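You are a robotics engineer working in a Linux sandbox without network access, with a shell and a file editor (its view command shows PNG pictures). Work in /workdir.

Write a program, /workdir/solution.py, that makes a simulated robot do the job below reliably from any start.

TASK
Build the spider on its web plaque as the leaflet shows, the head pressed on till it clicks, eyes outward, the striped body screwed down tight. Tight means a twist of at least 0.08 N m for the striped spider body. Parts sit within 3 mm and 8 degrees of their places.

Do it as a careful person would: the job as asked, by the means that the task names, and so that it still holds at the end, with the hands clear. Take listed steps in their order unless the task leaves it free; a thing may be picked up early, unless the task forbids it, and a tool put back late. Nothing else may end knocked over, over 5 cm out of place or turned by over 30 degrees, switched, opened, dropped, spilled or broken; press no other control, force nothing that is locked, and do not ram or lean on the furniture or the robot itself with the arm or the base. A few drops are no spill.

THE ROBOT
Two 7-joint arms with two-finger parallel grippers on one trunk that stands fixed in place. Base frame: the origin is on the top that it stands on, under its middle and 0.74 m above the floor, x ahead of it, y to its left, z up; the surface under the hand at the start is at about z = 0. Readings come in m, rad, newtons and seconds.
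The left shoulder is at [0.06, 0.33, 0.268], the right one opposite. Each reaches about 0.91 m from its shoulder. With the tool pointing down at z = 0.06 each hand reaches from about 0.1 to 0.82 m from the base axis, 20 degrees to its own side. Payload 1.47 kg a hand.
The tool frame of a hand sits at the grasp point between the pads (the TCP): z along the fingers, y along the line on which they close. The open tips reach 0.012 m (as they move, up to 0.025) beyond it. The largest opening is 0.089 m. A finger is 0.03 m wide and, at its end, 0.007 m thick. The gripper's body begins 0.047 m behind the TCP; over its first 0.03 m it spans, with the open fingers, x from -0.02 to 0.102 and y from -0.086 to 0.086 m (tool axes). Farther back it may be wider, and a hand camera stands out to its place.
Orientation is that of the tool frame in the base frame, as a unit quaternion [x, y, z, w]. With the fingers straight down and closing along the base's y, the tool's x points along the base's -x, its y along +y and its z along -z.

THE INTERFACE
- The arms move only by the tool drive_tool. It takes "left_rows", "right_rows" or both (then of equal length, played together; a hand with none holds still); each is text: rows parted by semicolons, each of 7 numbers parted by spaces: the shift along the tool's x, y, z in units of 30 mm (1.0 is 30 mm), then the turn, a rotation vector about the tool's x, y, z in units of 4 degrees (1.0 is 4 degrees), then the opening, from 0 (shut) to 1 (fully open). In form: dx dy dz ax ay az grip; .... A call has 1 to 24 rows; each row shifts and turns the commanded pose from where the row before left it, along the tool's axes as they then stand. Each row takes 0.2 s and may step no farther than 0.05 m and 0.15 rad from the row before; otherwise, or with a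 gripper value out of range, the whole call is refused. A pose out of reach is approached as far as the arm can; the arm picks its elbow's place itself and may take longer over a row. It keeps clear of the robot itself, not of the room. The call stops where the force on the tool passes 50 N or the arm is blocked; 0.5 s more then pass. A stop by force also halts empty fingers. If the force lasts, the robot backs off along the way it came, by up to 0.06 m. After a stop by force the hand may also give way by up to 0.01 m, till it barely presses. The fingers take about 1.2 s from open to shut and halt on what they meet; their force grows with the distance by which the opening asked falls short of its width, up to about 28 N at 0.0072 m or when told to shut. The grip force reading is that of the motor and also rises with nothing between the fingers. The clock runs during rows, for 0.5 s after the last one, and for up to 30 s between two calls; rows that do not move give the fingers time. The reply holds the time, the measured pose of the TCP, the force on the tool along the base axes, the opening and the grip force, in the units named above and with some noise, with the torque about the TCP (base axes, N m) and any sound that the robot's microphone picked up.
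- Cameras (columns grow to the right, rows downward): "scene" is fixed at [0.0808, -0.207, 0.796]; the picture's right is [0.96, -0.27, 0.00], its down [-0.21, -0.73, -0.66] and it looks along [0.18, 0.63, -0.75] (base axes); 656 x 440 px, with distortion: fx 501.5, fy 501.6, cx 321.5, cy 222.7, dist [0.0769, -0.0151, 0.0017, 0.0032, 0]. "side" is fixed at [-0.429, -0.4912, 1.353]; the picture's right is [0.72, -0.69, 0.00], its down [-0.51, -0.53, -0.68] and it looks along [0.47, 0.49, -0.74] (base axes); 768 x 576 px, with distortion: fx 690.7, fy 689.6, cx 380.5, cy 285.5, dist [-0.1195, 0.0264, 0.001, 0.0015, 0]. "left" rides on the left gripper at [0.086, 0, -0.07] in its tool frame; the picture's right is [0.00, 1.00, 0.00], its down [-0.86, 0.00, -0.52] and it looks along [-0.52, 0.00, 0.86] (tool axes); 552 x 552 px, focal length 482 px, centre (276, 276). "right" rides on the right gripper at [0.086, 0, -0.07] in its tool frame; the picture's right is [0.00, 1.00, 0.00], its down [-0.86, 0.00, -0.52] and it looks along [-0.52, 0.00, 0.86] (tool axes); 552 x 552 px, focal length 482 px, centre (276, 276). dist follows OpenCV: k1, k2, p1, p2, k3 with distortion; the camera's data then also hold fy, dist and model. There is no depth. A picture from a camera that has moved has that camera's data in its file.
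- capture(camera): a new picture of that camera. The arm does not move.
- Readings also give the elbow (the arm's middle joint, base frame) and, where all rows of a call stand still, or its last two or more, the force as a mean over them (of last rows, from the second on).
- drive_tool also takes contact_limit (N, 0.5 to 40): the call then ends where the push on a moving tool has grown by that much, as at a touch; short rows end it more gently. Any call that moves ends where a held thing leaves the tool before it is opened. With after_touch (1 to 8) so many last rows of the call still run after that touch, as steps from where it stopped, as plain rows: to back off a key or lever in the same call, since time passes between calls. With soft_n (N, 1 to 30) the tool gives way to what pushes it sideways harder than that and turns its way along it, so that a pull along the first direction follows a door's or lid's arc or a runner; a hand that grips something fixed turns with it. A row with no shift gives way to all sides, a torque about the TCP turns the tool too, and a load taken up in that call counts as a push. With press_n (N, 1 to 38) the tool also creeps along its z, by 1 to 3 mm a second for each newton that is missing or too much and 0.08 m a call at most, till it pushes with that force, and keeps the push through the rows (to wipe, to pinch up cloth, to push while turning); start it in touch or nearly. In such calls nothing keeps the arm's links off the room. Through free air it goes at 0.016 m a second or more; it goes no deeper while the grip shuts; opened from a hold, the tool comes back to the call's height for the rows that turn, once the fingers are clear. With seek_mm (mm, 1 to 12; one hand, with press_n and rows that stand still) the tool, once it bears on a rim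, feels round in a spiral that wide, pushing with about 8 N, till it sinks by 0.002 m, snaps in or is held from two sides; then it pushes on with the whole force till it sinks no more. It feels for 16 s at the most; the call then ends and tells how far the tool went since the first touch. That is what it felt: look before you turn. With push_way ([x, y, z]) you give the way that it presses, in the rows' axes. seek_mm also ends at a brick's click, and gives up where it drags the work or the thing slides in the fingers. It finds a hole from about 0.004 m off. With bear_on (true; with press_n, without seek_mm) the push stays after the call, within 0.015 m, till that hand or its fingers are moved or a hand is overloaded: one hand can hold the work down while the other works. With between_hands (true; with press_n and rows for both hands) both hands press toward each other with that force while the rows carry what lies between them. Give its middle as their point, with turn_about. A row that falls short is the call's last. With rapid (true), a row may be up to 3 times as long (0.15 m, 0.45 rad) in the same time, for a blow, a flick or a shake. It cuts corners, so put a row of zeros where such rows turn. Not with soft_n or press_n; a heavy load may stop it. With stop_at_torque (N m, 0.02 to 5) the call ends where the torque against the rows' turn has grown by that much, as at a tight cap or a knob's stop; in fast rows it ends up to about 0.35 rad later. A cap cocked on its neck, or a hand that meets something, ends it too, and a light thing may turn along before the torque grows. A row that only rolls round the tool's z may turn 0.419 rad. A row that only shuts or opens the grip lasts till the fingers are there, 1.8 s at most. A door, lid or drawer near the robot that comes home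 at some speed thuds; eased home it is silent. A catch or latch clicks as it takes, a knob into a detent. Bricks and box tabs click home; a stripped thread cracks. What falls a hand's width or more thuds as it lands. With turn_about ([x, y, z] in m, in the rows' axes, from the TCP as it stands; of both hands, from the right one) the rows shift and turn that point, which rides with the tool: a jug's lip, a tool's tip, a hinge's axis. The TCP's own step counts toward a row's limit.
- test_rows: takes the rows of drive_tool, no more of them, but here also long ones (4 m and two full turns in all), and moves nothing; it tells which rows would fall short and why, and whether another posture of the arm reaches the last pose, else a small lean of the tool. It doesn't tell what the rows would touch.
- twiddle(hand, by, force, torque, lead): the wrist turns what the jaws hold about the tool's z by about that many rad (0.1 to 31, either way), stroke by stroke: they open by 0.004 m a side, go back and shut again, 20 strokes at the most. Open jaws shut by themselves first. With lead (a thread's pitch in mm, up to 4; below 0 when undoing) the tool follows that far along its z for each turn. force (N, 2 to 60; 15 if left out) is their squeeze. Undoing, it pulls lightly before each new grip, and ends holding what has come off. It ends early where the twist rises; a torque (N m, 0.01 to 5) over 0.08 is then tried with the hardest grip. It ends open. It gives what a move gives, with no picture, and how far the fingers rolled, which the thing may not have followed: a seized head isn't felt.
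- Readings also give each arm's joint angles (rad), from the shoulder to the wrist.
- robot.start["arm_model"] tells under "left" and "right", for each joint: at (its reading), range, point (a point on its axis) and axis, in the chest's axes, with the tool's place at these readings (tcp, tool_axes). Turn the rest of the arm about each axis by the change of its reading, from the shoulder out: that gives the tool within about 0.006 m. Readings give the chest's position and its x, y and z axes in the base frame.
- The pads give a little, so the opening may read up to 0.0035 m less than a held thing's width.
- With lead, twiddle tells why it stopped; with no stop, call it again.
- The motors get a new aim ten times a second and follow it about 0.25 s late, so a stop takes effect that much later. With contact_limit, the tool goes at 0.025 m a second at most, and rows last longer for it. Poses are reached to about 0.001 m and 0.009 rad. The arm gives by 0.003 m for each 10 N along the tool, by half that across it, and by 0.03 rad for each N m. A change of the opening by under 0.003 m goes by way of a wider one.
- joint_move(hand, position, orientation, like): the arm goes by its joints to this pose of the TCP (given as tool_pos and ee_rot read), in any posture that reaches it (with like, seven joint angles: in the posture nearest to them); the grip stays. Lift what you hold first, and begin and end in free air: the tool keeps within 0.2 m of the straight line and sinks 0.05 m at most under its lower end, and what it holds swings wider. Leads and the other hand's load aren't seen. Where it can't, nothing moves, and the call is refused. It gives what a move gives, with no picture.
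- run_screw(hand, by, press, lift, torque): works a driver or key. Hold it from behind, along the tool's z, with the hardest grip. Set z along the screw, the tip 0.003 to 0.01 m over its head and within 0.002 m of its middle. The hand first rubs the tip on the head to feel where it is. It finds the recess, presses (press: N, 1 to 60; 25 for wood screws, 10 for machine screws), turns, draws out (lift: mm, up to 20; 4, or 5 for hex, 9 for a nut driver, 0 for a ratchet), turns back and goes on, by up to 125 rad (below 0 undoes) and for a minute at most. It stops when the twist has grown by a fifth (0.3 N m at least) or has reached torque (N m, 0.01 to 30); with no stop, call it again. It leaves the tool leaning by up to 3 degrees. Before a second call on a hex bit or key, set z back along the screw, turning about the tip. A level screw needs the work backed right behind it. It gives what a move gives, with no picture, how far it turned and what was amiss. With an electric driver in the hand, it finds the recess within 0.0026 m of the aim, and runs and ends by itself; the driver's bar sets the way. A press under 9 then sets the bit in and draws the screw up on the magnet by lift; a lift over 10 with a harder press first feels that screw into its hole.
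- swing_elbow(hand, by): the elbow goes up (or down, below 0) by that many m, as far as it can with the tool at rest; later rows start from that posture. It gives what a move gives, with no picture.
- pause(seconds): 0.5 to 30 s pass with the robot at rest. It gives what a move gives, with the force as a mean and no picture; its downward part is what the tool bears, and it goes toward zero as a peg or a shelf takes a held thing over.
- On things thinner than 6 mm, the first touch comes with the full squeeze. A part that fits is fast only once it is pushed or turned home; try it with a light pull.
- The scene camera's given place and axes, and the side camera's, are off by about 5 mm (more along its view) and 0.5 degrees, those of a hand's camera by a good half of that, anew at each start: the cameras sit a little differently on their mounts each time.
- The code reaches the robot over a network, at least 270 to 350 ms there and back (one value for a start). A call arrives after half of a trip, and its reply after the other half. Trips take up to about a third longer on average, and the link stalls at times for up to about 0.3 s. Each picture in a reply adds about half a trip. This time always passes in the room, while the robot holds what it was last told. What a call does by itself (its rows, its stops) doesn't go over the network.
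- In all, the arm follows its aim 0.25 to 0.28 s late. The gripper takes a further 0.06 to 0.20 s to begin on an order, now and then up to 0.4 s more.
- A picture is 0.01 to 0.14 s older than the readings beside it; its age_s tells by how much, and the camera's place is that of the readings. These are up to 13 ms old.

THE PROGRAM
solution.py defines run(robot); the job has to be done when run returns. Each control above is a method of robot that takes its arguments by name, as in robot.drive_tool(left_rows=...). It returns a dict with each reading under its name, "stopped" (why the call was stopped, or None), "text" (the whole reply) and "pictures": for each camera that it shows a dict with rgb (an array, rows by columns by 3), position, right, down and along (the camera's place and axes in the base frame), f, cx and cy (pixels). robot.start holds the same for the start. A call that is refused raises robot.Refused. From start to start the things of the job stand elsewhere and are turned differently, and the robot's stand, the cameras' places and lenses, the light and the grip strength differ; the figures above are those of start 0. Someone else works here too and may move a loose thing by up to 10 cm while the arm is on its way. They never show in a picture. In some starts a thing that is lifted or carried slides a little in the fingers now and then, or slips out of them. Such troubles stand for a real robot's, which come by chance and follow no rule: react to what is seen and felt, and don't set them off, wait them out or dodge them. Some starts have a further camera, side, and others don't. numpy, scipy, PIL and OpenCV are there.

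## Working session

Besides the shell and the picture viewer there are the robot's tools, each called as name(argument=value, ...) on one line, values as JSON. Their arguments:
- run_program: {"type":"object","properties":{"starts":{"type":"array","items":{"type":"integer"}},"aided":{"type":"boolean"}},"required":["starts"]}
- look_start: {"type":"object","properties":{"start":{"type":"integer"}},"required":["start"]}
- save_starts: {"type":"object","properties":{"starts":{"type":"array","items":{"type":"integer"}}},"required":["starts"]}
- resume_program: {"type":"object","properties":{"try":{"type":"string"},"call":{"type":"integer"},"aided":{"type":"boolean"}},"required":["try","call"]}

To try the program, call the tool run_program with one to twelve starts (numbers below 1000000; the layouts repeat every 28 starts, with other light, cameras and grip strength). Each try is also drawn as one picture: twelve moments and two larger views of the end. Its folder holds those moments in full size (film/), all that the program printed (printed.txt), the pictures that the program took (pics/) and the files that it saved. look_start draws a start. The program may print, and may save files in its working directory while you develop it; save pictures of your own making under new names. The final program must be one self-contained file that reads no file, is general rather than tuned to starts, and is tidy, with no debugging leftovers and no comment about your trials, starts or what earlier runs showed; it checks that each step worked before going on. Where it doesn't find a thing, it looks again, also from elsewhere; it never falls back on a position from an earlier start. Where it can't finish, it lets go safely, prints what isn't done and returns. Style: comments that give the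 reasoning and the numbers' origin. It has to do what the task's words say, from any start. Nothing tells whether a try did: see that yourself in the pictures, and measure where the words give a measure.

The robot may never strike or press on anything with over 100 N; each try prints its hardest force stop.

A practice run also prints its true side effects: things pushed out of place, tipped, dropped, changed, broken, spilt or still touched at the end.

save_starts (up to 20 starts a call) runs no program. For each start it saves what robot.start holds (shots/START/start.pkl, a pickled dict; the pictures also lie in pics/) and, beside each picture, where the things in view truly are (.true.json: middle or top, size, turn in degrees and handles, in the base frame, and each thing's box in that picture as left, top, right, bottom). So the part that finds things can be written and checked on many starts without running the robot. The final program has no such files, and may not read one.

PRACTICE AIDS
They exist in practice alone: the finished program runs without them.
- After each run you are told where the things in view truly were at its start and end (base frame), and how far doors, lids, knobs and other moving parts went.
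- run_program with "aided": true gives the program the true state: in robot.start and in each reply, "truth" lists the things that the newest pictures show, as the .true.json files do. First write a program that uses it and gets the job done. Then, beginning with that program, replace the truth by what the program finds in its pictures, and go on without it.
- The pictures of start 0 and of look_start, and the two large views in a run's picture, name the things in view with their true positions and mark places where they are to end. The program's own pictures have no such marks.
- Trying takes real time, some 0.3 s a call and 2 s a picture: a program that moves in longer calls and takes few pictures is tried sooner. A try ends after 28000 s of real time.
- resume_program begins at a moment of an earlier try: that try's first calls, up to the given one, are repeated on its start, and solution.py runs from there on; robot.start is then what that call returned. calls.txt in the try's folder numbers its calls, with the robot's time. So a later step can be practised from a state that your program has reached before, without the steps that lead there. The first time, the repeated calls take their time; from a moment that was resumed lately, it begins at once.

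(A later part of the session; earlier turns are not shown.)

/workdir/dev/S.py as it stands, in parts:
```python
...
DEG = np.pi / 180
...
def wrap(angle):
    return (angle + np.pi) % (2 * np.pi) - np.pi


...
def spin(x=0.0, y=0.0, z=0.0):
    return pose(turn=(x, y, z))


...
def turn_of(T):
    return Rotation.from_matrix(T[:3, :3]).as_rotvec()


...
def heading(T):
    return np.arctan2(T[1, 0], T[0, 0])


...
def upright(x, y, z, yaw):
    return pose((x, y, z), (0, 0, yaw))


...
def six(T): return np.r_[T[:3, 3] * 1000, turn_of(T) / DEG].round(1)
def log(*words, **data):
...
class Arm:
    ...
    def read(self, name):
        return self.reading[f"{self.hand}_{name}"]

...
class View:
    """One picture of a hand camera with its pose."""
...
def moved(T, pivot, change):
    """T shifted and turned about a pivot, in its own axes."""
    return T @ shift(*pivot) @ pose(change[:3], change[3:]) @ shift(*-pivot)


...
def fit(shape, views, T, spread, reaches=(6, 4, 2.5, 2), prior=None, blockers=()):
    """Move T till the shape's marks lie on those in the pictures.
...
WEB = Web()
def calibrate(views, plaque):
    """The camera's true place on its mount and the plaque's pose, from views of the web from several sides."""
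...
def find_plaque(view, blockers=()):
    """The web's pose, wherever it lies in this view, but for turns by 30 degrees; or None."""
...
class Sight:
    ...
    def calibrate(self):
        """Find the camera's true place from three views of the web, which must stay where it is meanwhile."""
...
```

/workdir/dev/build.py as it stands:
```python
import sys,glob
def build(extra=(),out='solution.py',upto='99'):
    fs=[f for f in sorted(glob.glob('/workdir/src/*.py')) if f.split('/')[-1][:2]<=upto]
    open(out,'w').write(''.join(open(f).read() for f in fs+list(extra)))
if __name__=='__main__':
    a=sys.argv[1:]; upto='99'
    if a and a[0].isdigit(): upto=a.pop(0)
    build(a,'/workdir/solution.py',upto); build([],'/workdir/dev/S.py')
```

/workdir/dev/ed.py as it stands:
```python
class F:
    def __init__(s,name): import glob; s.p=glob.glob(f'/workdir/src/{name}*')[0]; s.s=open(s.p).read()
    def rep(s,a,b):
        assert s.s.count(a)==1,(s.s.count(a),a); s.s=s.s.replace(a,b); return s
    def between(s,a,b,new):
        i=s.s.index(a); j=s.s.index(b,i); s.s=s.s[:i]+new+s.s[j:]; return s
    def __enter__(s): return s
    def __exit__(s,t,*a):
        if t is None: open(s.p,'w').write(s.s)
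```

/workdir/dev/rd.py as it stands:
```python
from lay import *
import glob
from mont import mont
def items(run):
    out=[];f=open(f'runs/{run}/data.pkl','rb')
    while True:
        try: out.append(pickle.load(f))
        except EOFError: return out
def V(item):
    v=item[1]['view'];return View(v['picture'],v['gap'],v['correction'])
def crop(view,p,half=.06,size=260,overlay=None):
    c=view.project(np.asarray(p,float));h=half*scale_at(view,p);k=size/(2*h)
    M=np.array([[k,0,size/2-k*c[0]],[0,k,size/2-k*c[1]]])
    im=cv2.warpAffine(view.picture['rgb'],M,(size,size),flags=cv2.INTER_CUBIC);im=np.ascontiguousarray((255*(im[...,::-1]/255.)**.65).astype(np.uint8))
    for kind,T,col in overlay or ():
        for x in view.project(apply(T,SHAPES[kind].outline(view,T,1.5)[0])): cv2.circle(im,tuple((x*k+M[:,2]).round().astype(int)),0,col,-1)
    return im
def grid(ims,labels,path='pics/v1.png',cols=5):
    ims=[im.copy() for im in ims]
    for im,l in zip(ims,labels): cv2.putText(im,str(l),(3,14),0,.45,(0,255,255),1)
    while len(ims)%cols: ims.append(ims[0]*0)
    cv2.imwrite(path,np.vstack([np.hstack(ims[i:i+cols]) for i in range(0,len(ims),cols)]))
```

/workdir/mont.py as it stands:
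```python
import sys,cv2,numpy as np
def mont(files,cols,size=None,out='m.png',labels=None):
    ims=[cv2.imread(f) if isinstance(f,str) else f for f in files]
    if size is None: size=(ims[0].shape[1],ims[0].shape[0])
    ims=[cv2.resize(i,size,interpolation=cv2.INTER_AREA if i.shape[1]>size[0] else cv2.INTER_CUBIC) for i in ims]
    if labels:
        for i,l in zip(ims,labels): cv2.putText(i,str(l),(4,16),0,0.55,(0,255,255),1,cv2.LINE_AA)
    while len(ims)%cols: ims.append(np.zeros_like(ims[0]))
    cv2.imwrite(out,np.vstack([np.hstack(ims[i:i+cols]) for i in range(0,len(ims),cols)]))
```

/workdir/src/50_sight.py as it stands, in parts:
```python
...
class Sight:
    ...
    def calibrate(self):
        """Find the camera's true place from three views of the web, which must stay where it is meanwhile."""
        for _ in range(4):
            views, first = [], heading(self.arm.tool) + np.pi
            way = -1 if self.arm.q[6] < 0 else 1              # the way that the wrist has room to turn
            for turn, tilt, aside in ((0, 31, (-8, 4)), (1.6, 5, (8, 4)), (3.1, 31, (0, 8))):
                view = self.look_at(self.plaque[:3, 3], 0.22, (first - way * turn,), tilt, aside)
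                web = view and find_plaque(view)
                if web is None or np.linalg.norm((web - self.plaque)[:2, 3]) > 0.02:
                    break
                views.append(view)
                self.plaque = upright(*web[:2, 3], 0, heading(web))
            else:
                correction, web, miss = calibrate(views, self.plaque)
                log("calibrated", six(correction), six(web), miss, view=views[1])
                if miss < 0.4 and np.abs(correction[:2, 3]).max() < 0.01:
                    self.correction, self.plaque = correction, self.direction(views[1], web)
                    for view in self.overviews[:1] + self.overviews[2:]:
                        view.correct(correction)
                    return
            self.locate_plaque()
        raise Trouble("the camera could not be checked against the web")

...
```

```bash
cd /workdir && ls runs/026_start35/pics | head -30; head -20 runs/026_start35/calls.txt | cut -c1-160; cat dev/lay.py | head -40; grep -h calibrated runs/02[0-6]*/log.txt | cut -c1-140 | awk '{print}' | tail -70
```

```text
000_left.json
000_left.png
000_right.json
000_right.png
000_scene.json
000_scene.png
000_side.json
000_side.png
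005_left.json
005_left.png
007_left.json
007_left.png
010_left.json
010_left.png
012_left.json
012_left.png
015_left.json
015_left.png
018_left.json
018_left.png
022_left.json
022_left.png
032_left.json
032_left.png
035_left.json
035_left.png
045_left.json
045_left.png
048_left.json
048_left.png
1 2.9 s joint_move
2 4.9 s drive_tool
3 7.3 s joint_move
4 7.7 s capture
5 10.9 s joint_move
6 11.3 s capture
7 14.7 s joint_move
8 15.0 s capture
9 19.4 s joint_move
10 19.7 s capture
11 26.8 s joint_move
12 27.1 s capture
13 34.2 s joint_move
14 34.6 s capture
15 43.0 s drive_tool
16 44.6 s joint_move
17 45.0 s capture
18 48.1 s drive_tool
19 49.8 s drive_tool
20 51.5 s drive_tool
import sys;sys.path[:0]=['.','dev']
from S import *;from truths import truth;import pickle
np.set_printoptions(precision=3,suppress=True,linewidth=170)
NAMES={'short spider leg':'short','long spider leg':'long','spider head':'head','striped spider body':'body','web plaque':'plaque'}
def true_pose(t):
    k=NAMES[t['name']];x,y,_=t['centre'];T=upright(x,y,t['foot_top_z'][0],t['yaw']*DEG)
    return T@{'short':shift(-.0225),'long':shift(-.029)}.get(k,spin(z=-np.pi/2))
def start(s): return pickle.load(open(f'shots/{s%28 if s>27 and not __import__("os").path.exists(f"shots/{s}") else s}/start.pkl','rb'))
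def parts(s): return [(NAMES[t['name']],true_pose(t),t) for t in truth(s) if t['name'] in NAMES]
def leaflet(s): return max([t for t in truth(s) if 'leaflet' in t['name']] or [dict(centre=[.6,.3,0],yaw=-90,name='?')],key=lambda t:t['centre'][1])
if __name__=='__main__':
  for s in range(28):
    P=parts(s);pl=[p for p in P if p[0]=='plaque'][0];o=[p for p in P if p[0]!='plaque'];c=np.array([p[2]['centre'][:2] for p in o]);d=np.linalg.norm(c[:,None]-c,axis=2)+9*np.eye(len(c))
    lf=leaflet(s);col=np.linalg.norm(c-[.06,.33],axis=1)
    print(s,len(o),'plq',pl[2]['centre'][:2],round(heading(pl[1])/DEG),'r',np.linalg.norm(np.array(pl[2]['centre'][:2])-[.06,.33]).round(2),'leaf',lf['centre'][:2],lf['yaw'],lf['name'][:-7],'sep',d.min().round(3),'toplq',np.linalg.norm(c-pl[2]['centre'][:2],axis=1).min().round(3),'col',[(o[i][0][0],float(col[i].round(2))) for i in np.argsort(col) if col[i]<.2],'xy',c.min(0),c.max(0),[(p[0],p[2]['foot_top_z'][0],p[2]['tilt']) for p in o if p[2]['foot_top_z'][0]>0 or p[2]['tilt']])
   18 [0] calibrated [ 4.2 -0.7 -7.6 -0.1 -0.4  0.8] [268.  368.3   0.    0.    0.   15.5] 0.261
   20 [0] calibrated [ 0.4  0.4 -2.7  0.4 -0.3  0.6] [273.2 262.9   0.    0.    0.   26.2] 0.175
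   19 [0] calibrated [ 2.3  2.2 -4.4 -0.3 -0.2 -0.3] [368.3 305.1   0.    0.    0.   29.4] 0.207
   25 [0] calibrated [ 1.4  2.1 -0.1 -0.2  0.1 -0.3] [213.3 188.1   0.    0.    0.    3. ] 0.278
   17 [0] calibrated [ 3.9  2.  -4.3  0.1  0.   0.1] [396.2 266.2   0.    0.    0.   27.7] 0.135
   21 [0] calibrated [ 2.8 -1.  -7.5 -0.1  0.   0.1] [268.4 368.3   0.    0.    0.   16.2] 0.259
   22 [0] calibrated [ 2.7  0.5  1.1 -0.  -0.3  0.3] [226.2 501.4   0.    0.    0.   -0.6] 0.159
   21 [0] calibrated [ 0.2 -0.1 -0.6  0.1  0.2 -0.3] [282.  153.5   0.    0.    0.    0.9] 0.163
   26 [0] calibrated [ 1.5  2.1 -0.  -0.2  0.1 -0.2] [213.4 188.    0.    0.    0.    3. ] 0.233
   21 [0] calibrated [ 1.6  2.7  1.8 -0.   0.1  0.3] [320.9 501.7   0.    0.    0.   26.3] 0.19
   31 [0] calibrated [2.2 0.5 8.8 0.1 0.  0. ] [352.8 330.4   0.    0.    0.    3.5] 0.251
   29 [0] calibrated [-0.8 -0.4 -7.4  0.1  0.1 -0.2] [327.8 396.5   0.    0.    0.   23.9] 0.15
   30 [0] calibrated [-4.2 -1.4  3.4  0.1  0.1  0.4] [323.5 295.3   0.    0.    0.    2.4] 0.201
   31 [0] calibrated [-0.4 -2.8  1.  -0.2  0.  -0.3] [331.5 215.6   0.    0.    0.   29.2] 0.28
   34 [0] calibrated [ 1.  -0.5 -4.8  0.1 -0.2  0.4] [323.1 299.2   0.    0.    0.   12.3] 0.17
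   35 [0] calibrated [-2.1  2.8 -1.3 -0.   0.4 -0.3] [327.2 287.5   0.    0.    0.    1.7] 0.167
   36 [0] calibrated [-2.4  0.4 -0.2  0.1 -0.1 -0.2] [323.5 294.6   0.    0.    0.    2.5] 0.184
   45 [0] calibrated [-0.6 -1.5 -4.2 -0.1 -0.2 -0.2] [368.9 304.3   0.    0.    0.   28.8] 0.181
   49 [0] calibrated [ 0.4 -0.1 -0.1  0.1  0.3 -0.4] [332.6 215.    0.    0.    0.   29.6] 0.147
   41 [0] calibrated [ 2.1  1.3 -0.1 -0.1  0.1 -0. ] [340.2 279.9   0.    0.    0.   27.8] 0.121
   48 [0] calibrated [ 1.9  2.9  1.6  0.1 -1.5  4.5] [323.1 295.3   0.    0.    0.    7.7] 0.35
   27 [0] calibrated [ 2.4 -0.6 -3.8 -0.2  0.1 -0.5] [326.9 288.1   0.    0.    0.    1.8] 0.207
   44 [0] calibrated [ 1.5 -0.5 -5.4 -0.3  0.2  0.2] [324.6 188.    0.    0.    0.    0. ] 0.147
   48 [0] calibrated [-1.5 -0.3 -2.2 -0.6 -0.4 -0.2] [393.2 319.3   0.    0.    0.    6.1] 0.247
   31 [0] calibrated [ 0.2  2.9 -1.   0.   0.1  0.1] [268.2 367.9   0.    0.    0.   15.9] 0.143
   51 [0] calibrated [-1.  -0.2 -6.5  0.1  0.2 -0. ] [327.9 396.6   0.    0.    0.   24.1] 0.146
   28 [0] calibrated [-1.6  0.6 -4.9  0.1 -0.  -0.1] [273.8 263.2   0.    0.    0.   26.4] 0.192
   31 [0] calibrated [ 1.2 -1.7 -9.9  0.  -0.1 -0.1] [282.2 152.9   0.    0.    0.    0.6] 0.146
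```

```bash
cd /workdir && cat src/40_find.py
```

```text
# ---------------------------------------------------------------------------------------------------------------
# Finding things in a picture
# ---------------------------------------------------------------------------------------------------------------

def from_above(view, centre, half, step, z):
    """The level z round this centre as if seen from above: colours, where they are seen, and each cell's place."""
    ticks = np.arange(-half, half + step / 2, step)
    x, y = np.meshgrid(centre[0] + ticks, centre[1] + ticks)
    places = np.stack([x, y, np.full_like(x, z)], -1)
    pixels = view.project(places)
    return cv2.remap(view.rgb, pixels.astype(np.float32), None, cv2.INTER_LINEAR), view.shows(pixels), places


def table_steps(views, axis, measure):
    """Over the table top in cells of 4 mm: how well the colours 6 mm before and after each cell show a given step."""
    total, count = 0, 0
    for view in views:
        rgb, seen, places = from_above(view, (0.4, 0.3), 0.8, 4 * MM, 0.0)
        before, after = (np.mean([np.roll(rgb, s * k, 1 - axis) for k in (1, 2)], 0) for s in (1, -1))
        seen = ndimage.minimum_filter(seen & (np.linalg.norm(places - view.eye, axis=2) < 0.75), 5)
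        total, count = total + np.clip(measure(before, after), 0, 1) * seen, count + seen
    return total / np.maximum(count, 1), count > 0, places


def find_wall(views):
    """The y of the wall at the table's left end, where the wood gives way to something greyer; or None."""
    step, seen, places = table_steps(views, 1, lambda a, b: (likeness(a, "orange") - likeness(b, "orange")) / 0.1)
    on_table = seen & (places[..., 0] > 0) & (places[..., 0] < 0.68) & (places[..., 1] > SHOULDER["left"][1] + 0.1)
    length = on_table.sum(1)
    score = ndimage.gaussian_filter1d((step * on_table).sum(1) / (length + 10), 1.0)
    return places[score.argmax(), 0, 1] if score.max() > 0.35 else None


def find_leaflets(views):
    """Poses of the leaflets: their lower edges are lines of their width along which the wood gives way to paper."""
    step, seen, places = table_steps(views, 0, lambda a, b: np.minimum(
        (likeness(a, "orange") - likeness(b, "orange")) / 0.15, (likeness(b, "white") - likeness(a, "white")) / 0.25))
    votes = np.where(seen, step - 0.35, 0).astype(np.float32)
    half = round(LEAFLET_WIDTH / 2 / (4 * MM))
    across, along = np.meshgrid(np.arange(-10, 11), np.arange(-half, half + 1))
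    turns = np.arange(-8, 8.1, 1) * DEG
    lines = [np.maximum(1 - np.abs(across + along * np.tan(a)), 0).astype(np.float32) for a in turns]
    score = np.array([cv2.filter2D(votes, -1, line, borderType=cv2.BORDER_CONSTANT) for line in lines])
    score *= (places[..., 0] > 0.3) & (places[..., 0] < 0.68)
    found = []
    while score.max() > 12:
        a, j, i = np.unravel_index(score.argmax(), score.shape)
        found.append(upright(*places[j, i], turns[a]))
        score[:, max(j - 2 * half + 8, 0):j + 2 * half - 8] = 0
    return found


def plaque_direction(view, plaque):
    """The web repeats every 30 degrees.  Of the twelve ways, take the one that has dark sockets and a grey peg."""
    square = np.array([(x, y, HUB_Z - WEB_Z) for x in (-.003, 0, .003) for y in (-.003, 0, .003)])
    sockets = np.vstack([apply(socket_seat(a), square) for a in SOCKETS["short"] + SOCKETS["long"]])
    between = np.vstack([apply(socket_seat(a), square * [1, .4, 1]) for a in (-20, 0, 20, 60, 96, 132, 180, -132, -96, -60)])
    peg = square * [.5, .5, 0] + [HEAD_PEG_X, 0, HEAD_PEG_Z - MM]
    ways, scores = [plaque @ spin(z=30 * k * DEG) for k in range(12)], []
    for T in ways:
        dark, top, grey = (view.sample(view.project(apply(T, p))) for p in (sockets, between, peg))
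        scores.append((likeness(dark, "dark").mean() - likeness(top, "dark").mean(), -likeness(grey, "purple").mean()))
    total = np.sum((scores - np.mean(scores, 0)) / (np.std(scores, 0) + 0.01), 1)
    return ways[total.argmax()]


def find_plaque(view, blockers=()):
    """The web's pose, wherever it lies in this view, but for turns by 30 degrees; or None."""
    rgb, seen, places = from_above(view, view.on_level(view.centre, WEB_Z), 0.40, 4 * MM, WEB_Z)
    purple = np.where(seen, np.where(likeness(rgb, "purple") > 0.15, 1, -1), 0).astype(np.float32)
    radius = np.hypot(*np.mgrid[-28:29, -28:29]) * 4 * MM
    disc = ((radius > HUB_RADIUS) & (radius < WEB_RADIUS - 6 * MM)) * 1.0 - (radius > WEB_RADIUS + 4 * MM) * (radius < .112)
    score = cv2.filter2D(purple + seen * 0.5, -1, (disc - 1.0 * (radius < HUB_RADIUS - 6 * MM)).astype(np.float32))
    best = (None, 0.0)
    for _ in range(3):
        peak = np.unravel_index(score.argmax(), score.shape)
        if score[peak] < 0.25 * np.sum(disc > 0):
            break
        score[np.linalg.norm(places - places[peak], axis=2) < 0.05] = 0
        # Slide and turn the web over the thin bright lines there.
        rgb, seen, _ = from_above(view, places[peak], 0.115, MM, WEB_Z)
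        green = np.log(rgb[..., 1] + 8)
        lines = np.minimum(cv2.morphologyEx(green, cv2.MORPH_TOPHAT, np.ones((5, 5))), 0.4) * seen
        lines = cv2.GaussianBlur(lines, (0, 0), 1.3)
        turns = np.arange(0, 30, 1.5) * DEG
        cells = [np.round(apply(spin(z=a), WEB.points)[:, :2] / MM).astype(int) + 115 for a in turns]
        votes = np.array([sum(lines[j - 24:j + 25, i - 24:i + 25] for i, j in c) for c in cells])
        a, j, i = np.unravel_index(votes.argmax(), votes.shape)
        T = upright(*(places[peak][:2] + (np.array([i, j]) - 24) * MM), 0, turns[a])
        T, share = fit(WEB, [view], T, [.004, .004, .006, .01, .01, .05], (6, 4, 2.5), blockers=blockers)
        if share > best[1]:
            best = (T, share)
        if share > 0.7:
            break
    return best[0] if best[1] > 0.55 else None


def scale_at(view, point):
    """Pixels to the metre at this point."""
    return view.focal / max(apply(inverse(view.camera), point)[2], 0.05)


def beyond_wood(view, colour):
    """How much more of this colour each pixel has than the wood, which fills most of any picture."""
    like, wood = likeness(view.rgb, colour), (likeness(view.rgb, "orange") > 0.2) & (view.free > 0)
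    return (like - np.median(like[wood] if wood.any() else like)) * view.free


def colour_spots(view, colour, size, least, most):
    """Pixels in the middle of patches of this colour that are between `least` and `most` times this size across.

    Wood in shadow is more orange than wood in the light, so several thresholds are tried.
    """
    excess, found = cv2.GaussianBlur(beyond_wood(view, colour), (0, 0), 0.7), []
    for threshold in {"orange": (0.27, 0.4, 0.55), "green": (0.2, 0.35)}[colour]:
        mask = ndimage.binary_opening(excess > threshold, np.ones((2, 2))).astype(np.uint8)
        for border in cv2.findContours(mask, cv2.RETR_EXTERNAL, cv2.CHAIN_APPROX_SIMPLE)[0]:
            middle, radius = cv2.minEnclosingCircle(border)
            across = size * scale_at(view, view.on_level(middle, 0.025))
            area = cv2.contourArea(cv2.convexHull(border))
            if least < 2 * radius / across < most and area > 0.35 * (least * across) ** 2:
                found.append((area / (np.pi * radius ** 2), np.array(middle), across))
    spots = []
    for _, middle, across in sorted(found, key=lambda f: -f[0]):      # the roundest first
        if all(np.linalg.norm(middle - other) > 0.5 * across for other in spots):
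            spots.append(middle)
    return spots


def ball_spots(view, kind):
    """Pixels where a ball of this kind's size is darker than what lies just outside its rim, nearly all round."""
    pixels = np.moveaxis(np.mgrid[0:view.size:2, 0:view.size:2], 0, -1)[..., ::-1]
    centres, radius = view.on_level(pixels, SHAPES[kind].pivot[2]), WIDTH[kind] / 2
    sight = unit(centres - view.eye)
    right = unit(np.cross(view.camera[:3, 1], sight))
    down = np.cross(sight, right)
    red = cv2.GaussianBlur(np.log(view.rgb[..., 0] + 6), (0, 0), 0.8)

    def ring(share):
        places = [view.project(centres + x * right + y * down) for x, y in circle(0, 0, share * radius, 14)]
        return np.array([cv2.remap(red, p.astype(np.float32), None, cv2.INTER_LINEAR, borderMode=cv2.BORDER_REPLICATE)
                         for p in places])

    inner, outer, middle = ring(0.83), ring(1.19), ring(0.43)
    rim = np.sort(np.clip(outer - inner, -0.1, 0.5), 0)[3:].mean(0)        # the eyes may spoil three of the fourteen
    filled = np.clip(np.median(outer, 0) - np.sort(middle, 0)[7], 0, 0.5)
    score = cv2.GaussianBlur(np.minimum(rim, filled), (0, 0), 1.0) * view.shows(pixels)
    score *= np.linalg.norm(centres - view.eye, axis=2) < 0.7
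    peaks = np.argwhere((score == ndimage.maximum_filter(score, 15)) & (score > 0.2))
    return [pixels[j, i] for j, i in sorted(peaks, key=lambda p: -score[tuple(p)])[:3]]


def spots_of(kind, view, tumbled=False):
    """Pixels at which the pivot of a part of this kind may be."""
    if kind in SOCKETS:
        return colour_spots(view, SHAPES[kind].solids[-1].colour, 2 * KNEE_RADIUS, 0.7, 2.0)
    stripes = colour_spots(view, "orange", WIDTH[kind], 0.6, 1.4) if kind == "body" else []
    return (ball_spots(view, kind) if tumbled or kind == "head" else []) + stripes       # its underside is all dark


def telltales(kind, view, near):
    """Maps of the picture that are high on this kind's marks, each with its marks' places and weights."""
    shape, scale = SHAPES[kind], scale_at(view, near)
    r, g, b = np.moveaxis(np.log(view.rgb + 6), -1, 0)
    if kind == "head":                    # the eyes are small, and bluer than both the head and the wood
        width = int(11 * MM * scale) | 1
        white = np.minimum(cv2.morphologyEx(b, cv2.MORPH_TOPHAT, np.ones((width, width))), 0.8)
        white = cv2.morphologyEx(white, cv2.MORPH_OPEN, np.ones((width // 4 | 1,) * 2))    # without the rim's sheen
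        red = cv2.dilate(np.clip(2 * (r - g - 0.45), 0, 0.8), np.ones((width // 5 | 1,) * 2))
        eyes = np.vstack([eye.corners[32:48:2] for eye in shape.solids[1:3]])
        pupils = np.array([pupil.corners.mean(0) for pupil in shape.solids[3:]])
        return [(np.maximum(white, red) - 0.25, eyes, np.ones(len(eyes))), (red - 0.2, pupils, np.full(2, 4))]
    if kind == "body":                    # the stripes, less the dark bands between them
        signs = np.repeat([1 if k % 2 else -1 for k in range(len(BODY_BANDS))], 20)
        return [(np.clip(beyond_wood(view, "orange"), -0.3, 0.5), lathe(BODY_BANDS, 20), signs)]
    width = int(16 * MM * scale) | 1      # a bar is narrow, and darker and greyer than its ground
    dents = cv2.morphologyEx(np.maximum(r, b) + 0.7 * np.abs(r - b), cv2.MORPH_BLACKHAT, np.ones((width, width)))
    places = shape.spheres[np.linalg.norm(shape.spheres[:, :3] - shape.pivot, axis=1) > 10 * MM, :3]
    return [(cv2.GaussianBlur(np.minimum(dents, 0.7), (0, 0), width / 10), places, np.ones(len(places)))]


def likely_poses(kind, views, centres, turns, count):
    """The best few poses, unlike each other, with the pivot at one of these centres and one of these rotations."""
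    pivot, score = SHAPES[kind].pivot, 0
    horizon = {"body": 0.15, "head": -0.3}.get(kind, -1)      # the eyes stand out, so they show a little past the rim
    for view in views:
        for look, places, weights in telltales(kind, view, centres[0]):
            arms = (places - pivot) @ turns.transpose(0, 2, 1)
            pixels = view.project(centres[:, None, None] + arms)
            values = ndimage.map_coordinates(look, [pixels[..., 1], pixels[..., 0]], order=1, mode="nearest")
            usable = view.shows(pixels) & (unit(arms) @ unit(view.eye - centres[0]) >= horizon)
            score = score + np.where(usable, values, 0.3 * values[usable].mean() if usable.any() else 0) @ weights
    chosen = []
    for i in np.argsort(-score.max(0)):
        if len(chosen) < count and all(np.trace(turns[i].T @ T[:3, :3]) < 1 + 2 * np.cos(25 * DEG) for T in chosen):
            T = np.eye(4)
            T[:3, :3], T[:3, 3] = turns[i], centres[score[:, i].argmax()] - turns[i] @ pivot
            chosen.append(T)
    return chosen


def around(centre, reach, step):
    """A level grid of places round a centre."""
    ticks = np.arange(-reach, reach + step / 2, step)
    return centre + np.array([(x, y, 0) for x in ticks for y in ticks])


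# How far a standing part may be from a first guess.  A leg may have one end or both on a holder's 4 mm plate.
STANDING = {"short": [.005, .005, .003, .01, .06, .15], "long": [.005, .005, .003, .01, .06, .15],
            "head": [.005, .005, .002, .01, .01, .2], "body": [.005, .005, .002, .01, .01, .001]}
# Rotations to try for a part that has tumbled: the fewer its features, the fewer are needed.
ANY_TURN = {kind: Rotation.random(count, 0).as_matrix()
            for kind, count in (("short", 30000), ("long", 30000), ("head", 8000), ("body", 800))}


def best_fit(kind, views, guesses, spread, blockers):
    """The best of the fits that start from these guesses, and the share of its outline that fits."""
    scale = scale_at(views[-1], apply(guesses[0], SHAPES[kind].pivot))
    first = float(np.clip((2 if kind == "body" else 3.5) * MM * scale, 4, 12))
    return max((fit(SHAPES[kind], views, T, spread, (first, first * 0.6, 3, 2), blockers=blockers) for T in guesses),
               key=lambda found: found[1])


def rests_flat(kind, T):
    """Whether a part stands, or a leg lies on its side.  One end on a holder's plate makes a leg slope by 5 degrees."""
    return lean(T) < 6.5 * DEG or kind in SOCKETS and abs(T[2, 1]) > np.cos(12 * DEG)


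def likeliest(kind, fits):
    """The best of these poses and shares of a loose part; a pose in which it would need a prop has to fit better."""
    return max(fits, key=lambda found: found[1] + 0.15 * rests_flat(kind, found[0]))


def grounded(kind, view, T):
    """T moved along the line of sight onto the table, if it is about there: one picture tells distances poorly."""
    low, ray = apply(T, SHAPES[kind].corners)[:, 2].min(), apply(T, SHAPES[kind].pivot) - view.eye
    return shift(*(-low * ray / ray[2])) @ T if low < 2 * MM else T


def turned_round(kind, T):
    """From above, a leg looks much the same either way round."""
    return moved(T, SHAPES[kind].pivot, [0, 0, 0, 0, 0, np.pi])


def upside_down(kind, centre):
    return shift(*centre) @ spin(x=np.pi) @ shift(*-SHAPES[kind].pivot)


def fit_resting(kind, view, spot, blockers=(), tumbled=False):
    """The pose of a part that rests on the table with its pivot near this pixel, and the share that fits."""
    pivot, turns = SHAPES[kind].pivot, about(2, np.arange(0, 360, 4) * DEG)
    centre = view.on_level(spot, pivot[2])
    if kind == "body":
        guesses = likely_poses(kind, [view], around(centre, 14 * MM, MM), turns[:1], 1)
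    elif kind == "head":
        guesses = likely_poses(kind, [view], around(centre, 7.5 * MM, 1.5 * MM), turns, 2)
        guesses += likely_poses(kind, [view], centre[None], turns, 1)
    else:
        guesses = likely_poses(kind, [view], around(centre, 2 * MM, 2 * MM), turns, 1)
        guesses.append(turned_round(kind, guesses[0]))
    fits = [best_fit(kind, [view], [T], STANDING[kind], blockers) for T in guesses]
    if likeliest(kind, fits)[1] < 0.7 and kind in SOCKETS:
        for side in (-1, 1):
            guesses = likely_poses(kind, [view], around(view.on_level(spot, KNEE_WIDTH / 2), 2 * MM, 2 * MM),
                                   turns @ spin(x=side * np.pi / 2)[:3, :3], 1)
            fits.append(best_fit(kind, [view], guesses, [.005, .002, .005, .06, .15, .06], blockers))
    if likeliest(kind, fits)[1] < 0.8 and kind not in SOCKETS and tumbled:
        centre = view.on_level(spot, {"body": 23, "head": 14}[kind] * MM)      # a ball's middle is higher on its side
        guesses = likely_poses(kind, [view], around(centre, 3 * MM, 3 * MM), ANY_TURN[kind], 3)
        guesses.append(upside_down(kind, centre))
        fits.append(best_fit(kind, [view], guesses, [.003] * 3 + [.3] * 3, blockers))
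    T, share = likeliest(kind, fits)
    return grounded(kind, view, T), share


def fit_anyhow(kind, views, spots, blockers=()):
    """Poses of a part that lies in any way, from its pivot's pixels in several views, and the shares that fit."""
    across = [np.eye(3) - np.outer(ray, ray) for ray in (unit(v.rays(spot)) for v, spot in zip(views, spots))]
    centre = np.linalg.lstsq(np.vstack(across), np.concatenate([A @ v.eye for A, v in zip(across, views)]), rcond=None)[0]
    steps = {"body": (-4, 0, 4), "head": (-2.5, 0, 2.5)}.get(kind, (0,))
    centres = centre + np.array(list(product(steps, repeat=3))) * MM
    guesses = likely_poses(kind, views, centres, ANY_TURN[kind], 5) + [upside_down(kind, centre)] * (kind == "body")
    return [best_fit(kind, views, [T], [.005] * 3 + [.3] * 3, blockers) for T in guesses]
```

```bash
cd /workdir && python3 dev/build.py && cat > dev/t15.py <<'E'
from rd import *
import json
def load(run,n):
    j=json.load(open(f'runs/{run}/pics/{n:03d}_left.json'))
    j['rgb']=cv2.imread(f'runs/{run}/pics/{n:03d}_left.png')[...,::-1].copy()
    return View(j,0.03)
if __name__=='__main__':
    run='026_start35'
    print(open(f'runs/{run}/pics/007_left.json').read())
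    vs=[load(run,n) for n in (5,7,10,12)]
    for v in vs:
        w=find_plaque(v);print(six(v.tool),w is not None and six(w))
    ims=[v.picture['rgb'][...,::-1] for v in vs]
    cv2.imwrite('pics/v1.png',np.vstack([np.hstack(ims[:2]),np.hstack(ims[2:])]))
E
python3 dev/t15.py
```

```text
{"position": [0.2212, 0.361, 0.1876], "right": [0.4363, 0.8925, 0.1137], "down": [0.7051, -0.4177, 0.5729], "along": [0.5589, -0.1698, -0.8116], "f": 482.0, "cx": 276.0, "cy": 276.0, "age_s": 0.12}
[ 276.7  318.5  320.6  -44.  -163.4   -4. ] [318.9 304.2  -0.1   0.1   0.3  12.4]
[305.9 327.6 124.3  39.6 169.8   8.3] [320.4 303.2   0.7   0.2   0.5  12.4]
[ 285.   273.3  119.4 -139.3  -73.8  -27.9] [328.8 298.7   1.6   0.3  -0.2  12.4]
[ 345.3  289.7  130.9 -172.9   42.5   12. ] [325.4 292.2  -0.3  -0.3  -0.5  12.3]
```

View /workdir/pics/v1.png

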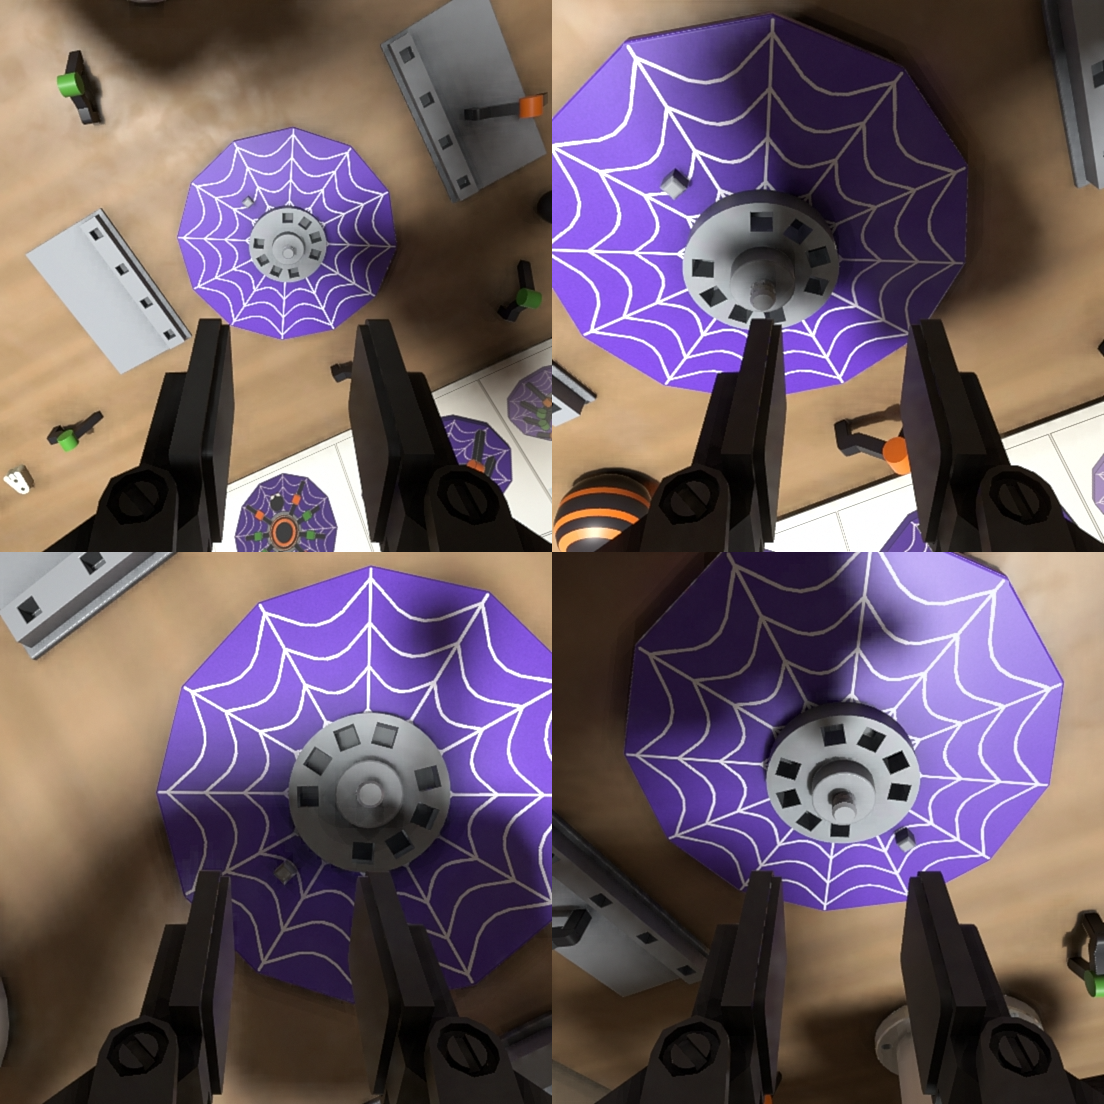

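```bash
cd /workdir && cat > dev/t16.py <<'E'
from t15 import *
run='026_start35'
vs=[load(run,n) for n in (7,10,12)]
ws=[find_plaque(v) for v in vs]
P=upright(*ws[-1][:2,3],0,heading(ws[-1]))
for v in vs:
    T,s=fit(WEB, [v], P, [.006] * 3 + [.02, .02, .05], (14, 9, 5, 3));print(six(T),s)
c,w,m=calibrate(vs,P);print(six(c),six(w),m)
E
python3 dev/t16.py
```

```text
[325.1 292.1   3.2  -1.3  -1.5  11.4] 0.10719778388738632
[328.8 298.7   1.6   0.4  -0.2  12.4] 0.9837133288383484
[325.5 292.2  -0.3  -0.3  -0.5  12.3] 0.9825072884559631
[ 1.5  2.7  1.6  0.  -1.4  4.2] [323.1 295.4   0.    0.    0.    8. ] 0.34180078022914423
```

```bash
cd /workdir/dev && python3 - <<'E'
from ed import F
with F('35') as f:
    f.rep('''def calibrate(views, plaque):
    """The camera's true place on its mount and the plaque's pose, from views of the web from several sides."""
''','''def calibrate(views, seeming):
    """The camera's true place on its mount and the web's pose, from views of the web from several sides.

    `seeming` holds the web's pose in each view on its own, wherever the faulty mount makes it seem to lie.
    """
''')
    f.rep('''    x = np.r_[np.zeros(6), plaque[:2, 3], heading(plaque)]
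    # In each picture the web is first found on its own, wherever the faulty mount makes it seem to lie.
    seeming = [fit(WEB, [view], plaque, [.006] * 3 + [.02, .02, .05], (14, 9, 5, 3))[0] for view in views]
''','''    x = np.r_[np.zeros(6), seeming[0][:2, 3], heading(seeming[0])]
    seeming = [T @ spin(z=wrap(12 * (x[8] - heading(T))) / 12 - (x[8] - heading(T))) if False else
               T @ spin(z=30 * DEG * np.round((x[8] - heading(T)) / (30 * DEG))) for T in seeming]
''')
    f.rep('''[T @ spin(z=wrap(12 * (x[8] - heading(T))) / 12 - (x[8] - heading(T))) if False else
               T @ spin''','''[T @ spin''')
with F('50') as f:
    f.rep('''            views, first = [], heading(self.arm.tool) + np.pi
''','''            views, webs, first = [], [], heading(self.arm.tool) + np.pi
''')
    f.rep('''                views.append(view)
                self.plaque = upright(*web[:2, 3], 0, heading(web))
''','''                views.append(view)
                webs.append(web)
                self.plaque = upright(*web[:2, 3], 0, heading(web))
''')
    f.rep("calibrate(views, self.plaque)","calibrate(views, webs)")
    f.rep('''                if miss < 0.4 and np.abs(correction[:2, 3]).max() < 0.01:
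''','''                # The mount is only off by some mm and a part of a degree; much more means that the plaque was moved.
                if miss < 0.4 and np.abs(correction[:2, 3]).max() < 0.01 and np.linalg.norm(turn_of(correction)) < 1.5 * DEG:
''')
E
cd .. && python3 dev/build.py && cat > dev/t16.py <<'E'
from t15 import *
import os,re
for run in sorted(os.listdir('runs')):
    if run[:3] not in('026','025'): continue
    ns=sorted(int(p[-13:-10]) for p in glob.glob(f'runs/{run}/pics/*_left.json'))[1:8]
    vs=[load(run,n) for n in ns]
    near=[v for v in vs if v.eye[2]<0.26][:3]
    ws=[find_plaque(v) for v in near]
    if len(near)<3 or any(w is None for w in ws): print(run,'skip');continue
    c,w,m=calibrate(near,ws);print(run,six(c),six(w),round(m,3),'|',[l for l in open(f'runs/{run}/log.txt') if 'calibrated' in l][0][20:].strip())
E
python3 dev/t16.py
```

```text
025_start0 [2.2 0.5 8.9 0.1 0.  0. ] [352.8 330.4   0.    0.    0.    3.5] 0.255 | [2.2 0.5 8.8 0.1 0.  0. ] [352.8 330.4   0.    0.    0.    3.5] 0.251
025_start13 [-0.8 -0.4 -7.4  0.1  0.1 -0.2] [327.8 396.5   0.    0.    0.   23.9] 0.15 | [-0.8 -0.4 -7.4  0.1  0.1 -0.2] [327.8 396.5   0.    0.    0.   23.9] 0.15
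025_start2 [-4.2 -1.4  3.4  0.1  0.1  0.4] [323.5 295.3   0.    0.    0.    2.4] 0.203 | [-4.2 -1.4  3.4  0.1  0.1  0.4] [323.5 295.3   0.    0.    0.    2.4] 0.201
025_start4 [-0.4 -2.8  1.  -0.2  0.  -0.3] [331.5 215.6   0.    0.    0.   29.2] 0.28 | [-0.4 -2.8  1.  -0.2  0.  -0.3] [331.5 215.6   0.    0.    0.   29.2] 0.28
025_start7 [ 1.  -0.5 -4.8  0.1 -0.2  0.4] [323.1 299.2   0.    0.    0.   12.3] 0.17 | [ 1.  -0.5 -4.8  0.1 -0.2  0.4] [323.1 299.2   0.    0.    0.   12.3] 0.17
025_start9 [-2.1  2.8 -1.3 -0.1  0.4 -0.3] [327.2 287.5   0.    0.    0.    1.7] 0.168 | [-2.1  2.8 -1.3 -0.   0.4 -0.3] [327.2 287.5   0.    0.    0.    1.7] 0.167
026_start30 [-2.4  0.4 -0.2  0.1 -0.1 -0.2] [323.5 294.6   0.    0.    0.    2.5] 0.184 | [-2.4  0.4 -0.2  0.1 -0.1 -0.2] [323.5 294.6   0.    0.    0.    2.5] 0.184
026_start31 [-0.6 -1.5 -4.2 -0.1 -0.2 -0.2] [368.9 304.3   0.    0.    0.   28.8] 0.18 | [-0.6 -1.5 -4.2 -0.1 -0.2 -0.2] [368.9 304.3   0.    0.    0.   28.8] 0.181
026_start32 [ 0.4 -0.1 -0.1  0.1  0.3 -0.4] [332.6 215.    0.    0.    0.   29.6] 0.147 | [ 0.4 -0.1 -0.1  0.1  0.3 -0.4] [332.6 215.    0.    0.    0.   29.6] 0.147
026_start34 [ 2.1  1.3 -0.1 -0.1  0.1 -0. ] [340.2 279.9   0.    0.    0.   27.8] 0.121 | [ 2.1  1.3 -0.1 -0.1  0.1 -0. ] [340.2 279.9   0.    0.    0.   27.8] 0.121
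026_start35 [-4.8  1.6  2.7 -0.6  0.3 -0.2] [323.2 297.7   0.    0.    0.   12.6] 0.208 | [ 1.9  2.9  1.6  0.1 -1.5  4.5] [323.1 295.3   0.    0.    0.    7.7] 0.35
026_start37 [ 2.4 -0.6 -3.8 -0.2  0.1 -0.5] [326.9 288.1   0.    0.    0.    1.8] 0.207 | [ 2.4 -0.6 -3.8 -0.2  0.1 -0.5] [326.9 288.1   0.    0.    0.    1.8] 0.207
026_start38 [ 1.5 -0.5 -5.4 -0.3  0.2  0.2] [324.6 188.    0.    0.    0.    0. ] 0.148 | [ 1.5 -0.5 -5.4 -0.3  0.2  0.2] [324.6 188.    0.    0.    0.    0. ] 0.147
026_start39 [-1.5 -0.3 -2.2 -0.6 -0.4 -0.2] [393.2 319.3   0.    0.    0.    6.1] 0.246 | [-1.5 -0.3 -2.2 -0.6 -0.4 -0.2] [393.2 319.3   0.    0.    0.    6.1] 0.247
026_start40 [ 0.2  2.9 -1.   0.   0.1  0.1] [268.2 367.9   0.    0.    0.   15.9] 0.142 | [ 0.2  2.9 -1.   0.   0.1  0.1] [268.2 367.9   0.    0.    0.   15.9] 0.143
026_start41 [-1.  -0.2 -6.5  0.1  0.2 -0. ] [327.9 396.6   0.    0.    0.   24.1] 0.146 | [-1.  -0.2 -6.5  0.1  0.2 -0. ] [327.9 396.6   0.    0.    0.   24.1] 0.146
026_start43 [-1.6  0.6 -4.9  0.1 -0.  -0.1] [273.8 263.2   0.    0.    0.   26.4] 0.192 | [-1.6  0.6 -4.9  0.1 -0.  -0.1] [273.8 263.2   0.    0.    0.   26.4] 0.192
026_start54 [  1.2  -1.8 -10.   -0.   -0.2  -0.1] [282.2 152.9   0.    0.    0.    0.6] 0.141 | [ 1.2 -1.7 -9.9  0.  -0.1 -0.1] [282.2 152.9   0.    0.    0.    0.6] 0.146
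```

```bash
cd /workdir && sed -i 's/np.linalg.norm((web - self.plaque)\[:2, 3\]) > 0.02:/np.linalg.norm((web - self.plaque)[:2, 3]) > 0.03:/' src/50_sight.py && cat dev/holds.py dev/t12.py; ls -la dev/holds.pkl
```

```text
# all logged in-hand views with the pose that was expected
from rd import *
import os,re
os.chdir('/workdir')
out=[]
for r in sorted(glob.glob('runs/02[1-9]_*')+glob.glob('runs/03*_*')):
    run=r[5:]
    if not os.path.exists(r+'/data.pkl'): continue
    it=items(run);L=open(r+'/log.txt').read().splitlines()
    for i,l in enumerate(L):
        m=re.search(r'\[(\d+)\] hold (\w+) \[([^\]]*)\] (\S+) (\S+)',l)
        if not m: continue
        n=int(m[1]);kind=m[2];ch=np.array(m[3].split(),float)/np.r_[[1000]*3,[1/DEG]*3]
        T=it[n][1]['T'];prior=T@inverse(moved(np.eye(4),SHAPES[kind].pivot,ch))
        low=next((re.search(r'lowered (\S+)',x)[1] for x in L[i+1:i+7] if 'lowered' in x),None)
        prev=next((x for x in L[i-1::-1] if ' hold ' in x or ' shut ' in x),'')
        nxt=[]
        for x in L[i+1:]:
            if ' hold ' in x or ' shut ' in x or 'SETBACK' in x: break
            nxt.append(x)
        pushed=next((float(re.search(r'pushed (\S+)',x)[1]) for x in nxt if 'pushed' in x),None) if any('check' in x for x in nxt) else None
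        shut=np.array(re.search(r'\[([^\]]*)\]',prev)[1].split(),float) if ' shut ' in prev else None
        went=next((np.array(re.search(r'first touch: \[([^\]]*)\]',x)[1].split(','),float) for x in nxt if 'first touch' in x),None)
        F=[np.array(re.search(r'\[([^\]]*)\]',x)[1].split(),float) for x in nxt if 'lowered' in x or 'pushed' in x]
        tr=[np.array(re.search(r'track \[([^\]]*)\]',x)[1].split(),float) for x in nxt if ' track ' in x]
        ck=next((np.array(re.search(r'check \d \[([^\]]*)\]',x)[1].split(),float) for x in nxt if ' check ' in x),None)
        out.append(dict(F=F,tr=tr,ck=ck,went=went,pushed=pushed,shut=shut,run=run,n=n,kind=kind,view=it[n][1]['view'],T=T,prior=prior,share=float(m[4]),low=low and float(low),first=' shut ' in prev))
pickle.dump(out,open('dev/holds.pkl','wb'));print(len(out),{k:sum(o['kind']==k for o in out) for k in SHAPES})
for k in ('short','long','head','body'):
    C=np.array([change_between(o['prior'],o['T'],SHAPES[k].pivot)*np.r_[[1000]*3,[1/DEG]*3] for o in out if o['kind']==k and o['first'] and o['share']>.8])
    print(k,len(C),np.percentile(C,[5,50,95],axis=0).round(1).tolist())
0 and print([(o['run'],o['n'],o['share'],o['low']) for o in out if o['kind'] in SOCKETS and o['low'] and o['low']>5])
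from rd import *
import os,time
os.chdir('/workdir')
H=[o for o in pickle.load(open('dev/holds.pkl','rb')) if o['kind'] in SOCKETS and o['first'] and o['pushed'] is not None]
rows=[]
for i,o in enumerate(H):
    v=V((0,o));sh=SHAPES[o['kind']];R=o['T'][:3,:3]
    s=o['shut'];P=v.tool@inverse(pose(s[:3]/1000,s[3:]*DEG))@inverse(v.tool)@o['prior']
    T=fit(sh,[v],P,[.002,.001,.002,.02,.03,.02],(9,6,4,2.5,2))[0]
    flip=(v.tool[:3,0]@R[:,0])>0
    d=apply(inverse(o['T']),T[:3,3])*1000
    w=np.full(3,np.nan) if o['went'] is None else -(o['went']*[1,1,0])@R*1000
    rows.append([flip,o['kind']=='long',d[0],o['low'],w[0],w[1],(o['F'][0]@R)[0],(o['F'][0]@R)[1],(o['F'][-1]@R)[0],o['ck'][0],o['ck'][4],agreement(sh,v,T)])
A=np.array(rows,float);print('flip long d low wx wy Fx Fy Fpush ckx ckpitch agree')
for f in (0,1):
  for name,m in (('direct',A[:,3]<5),('stuck',(A[:,3]>5)&(abs(A[:,2])<2))):
    m=m&(A[:,0]==f);print(f,name,m.sum(),np.nanmedian(A[m],0).round(2))
for lo,hi in ((-9,-.7),(-.7,-.2),(-.2,.2),(.2,.7),(.7,2),(2,9)):
    m=(A[:,2]>=lo)&(A[:,2]<hi);print(lo,hi,m.sum(),'stuck share',np.mean(A[m,3]>5).round(2))
print(np.sort(A[:,-1])[:15])
-rw-r--r-- 1 agent agent 245371626 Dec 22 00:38 dev/holds.pkl
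```

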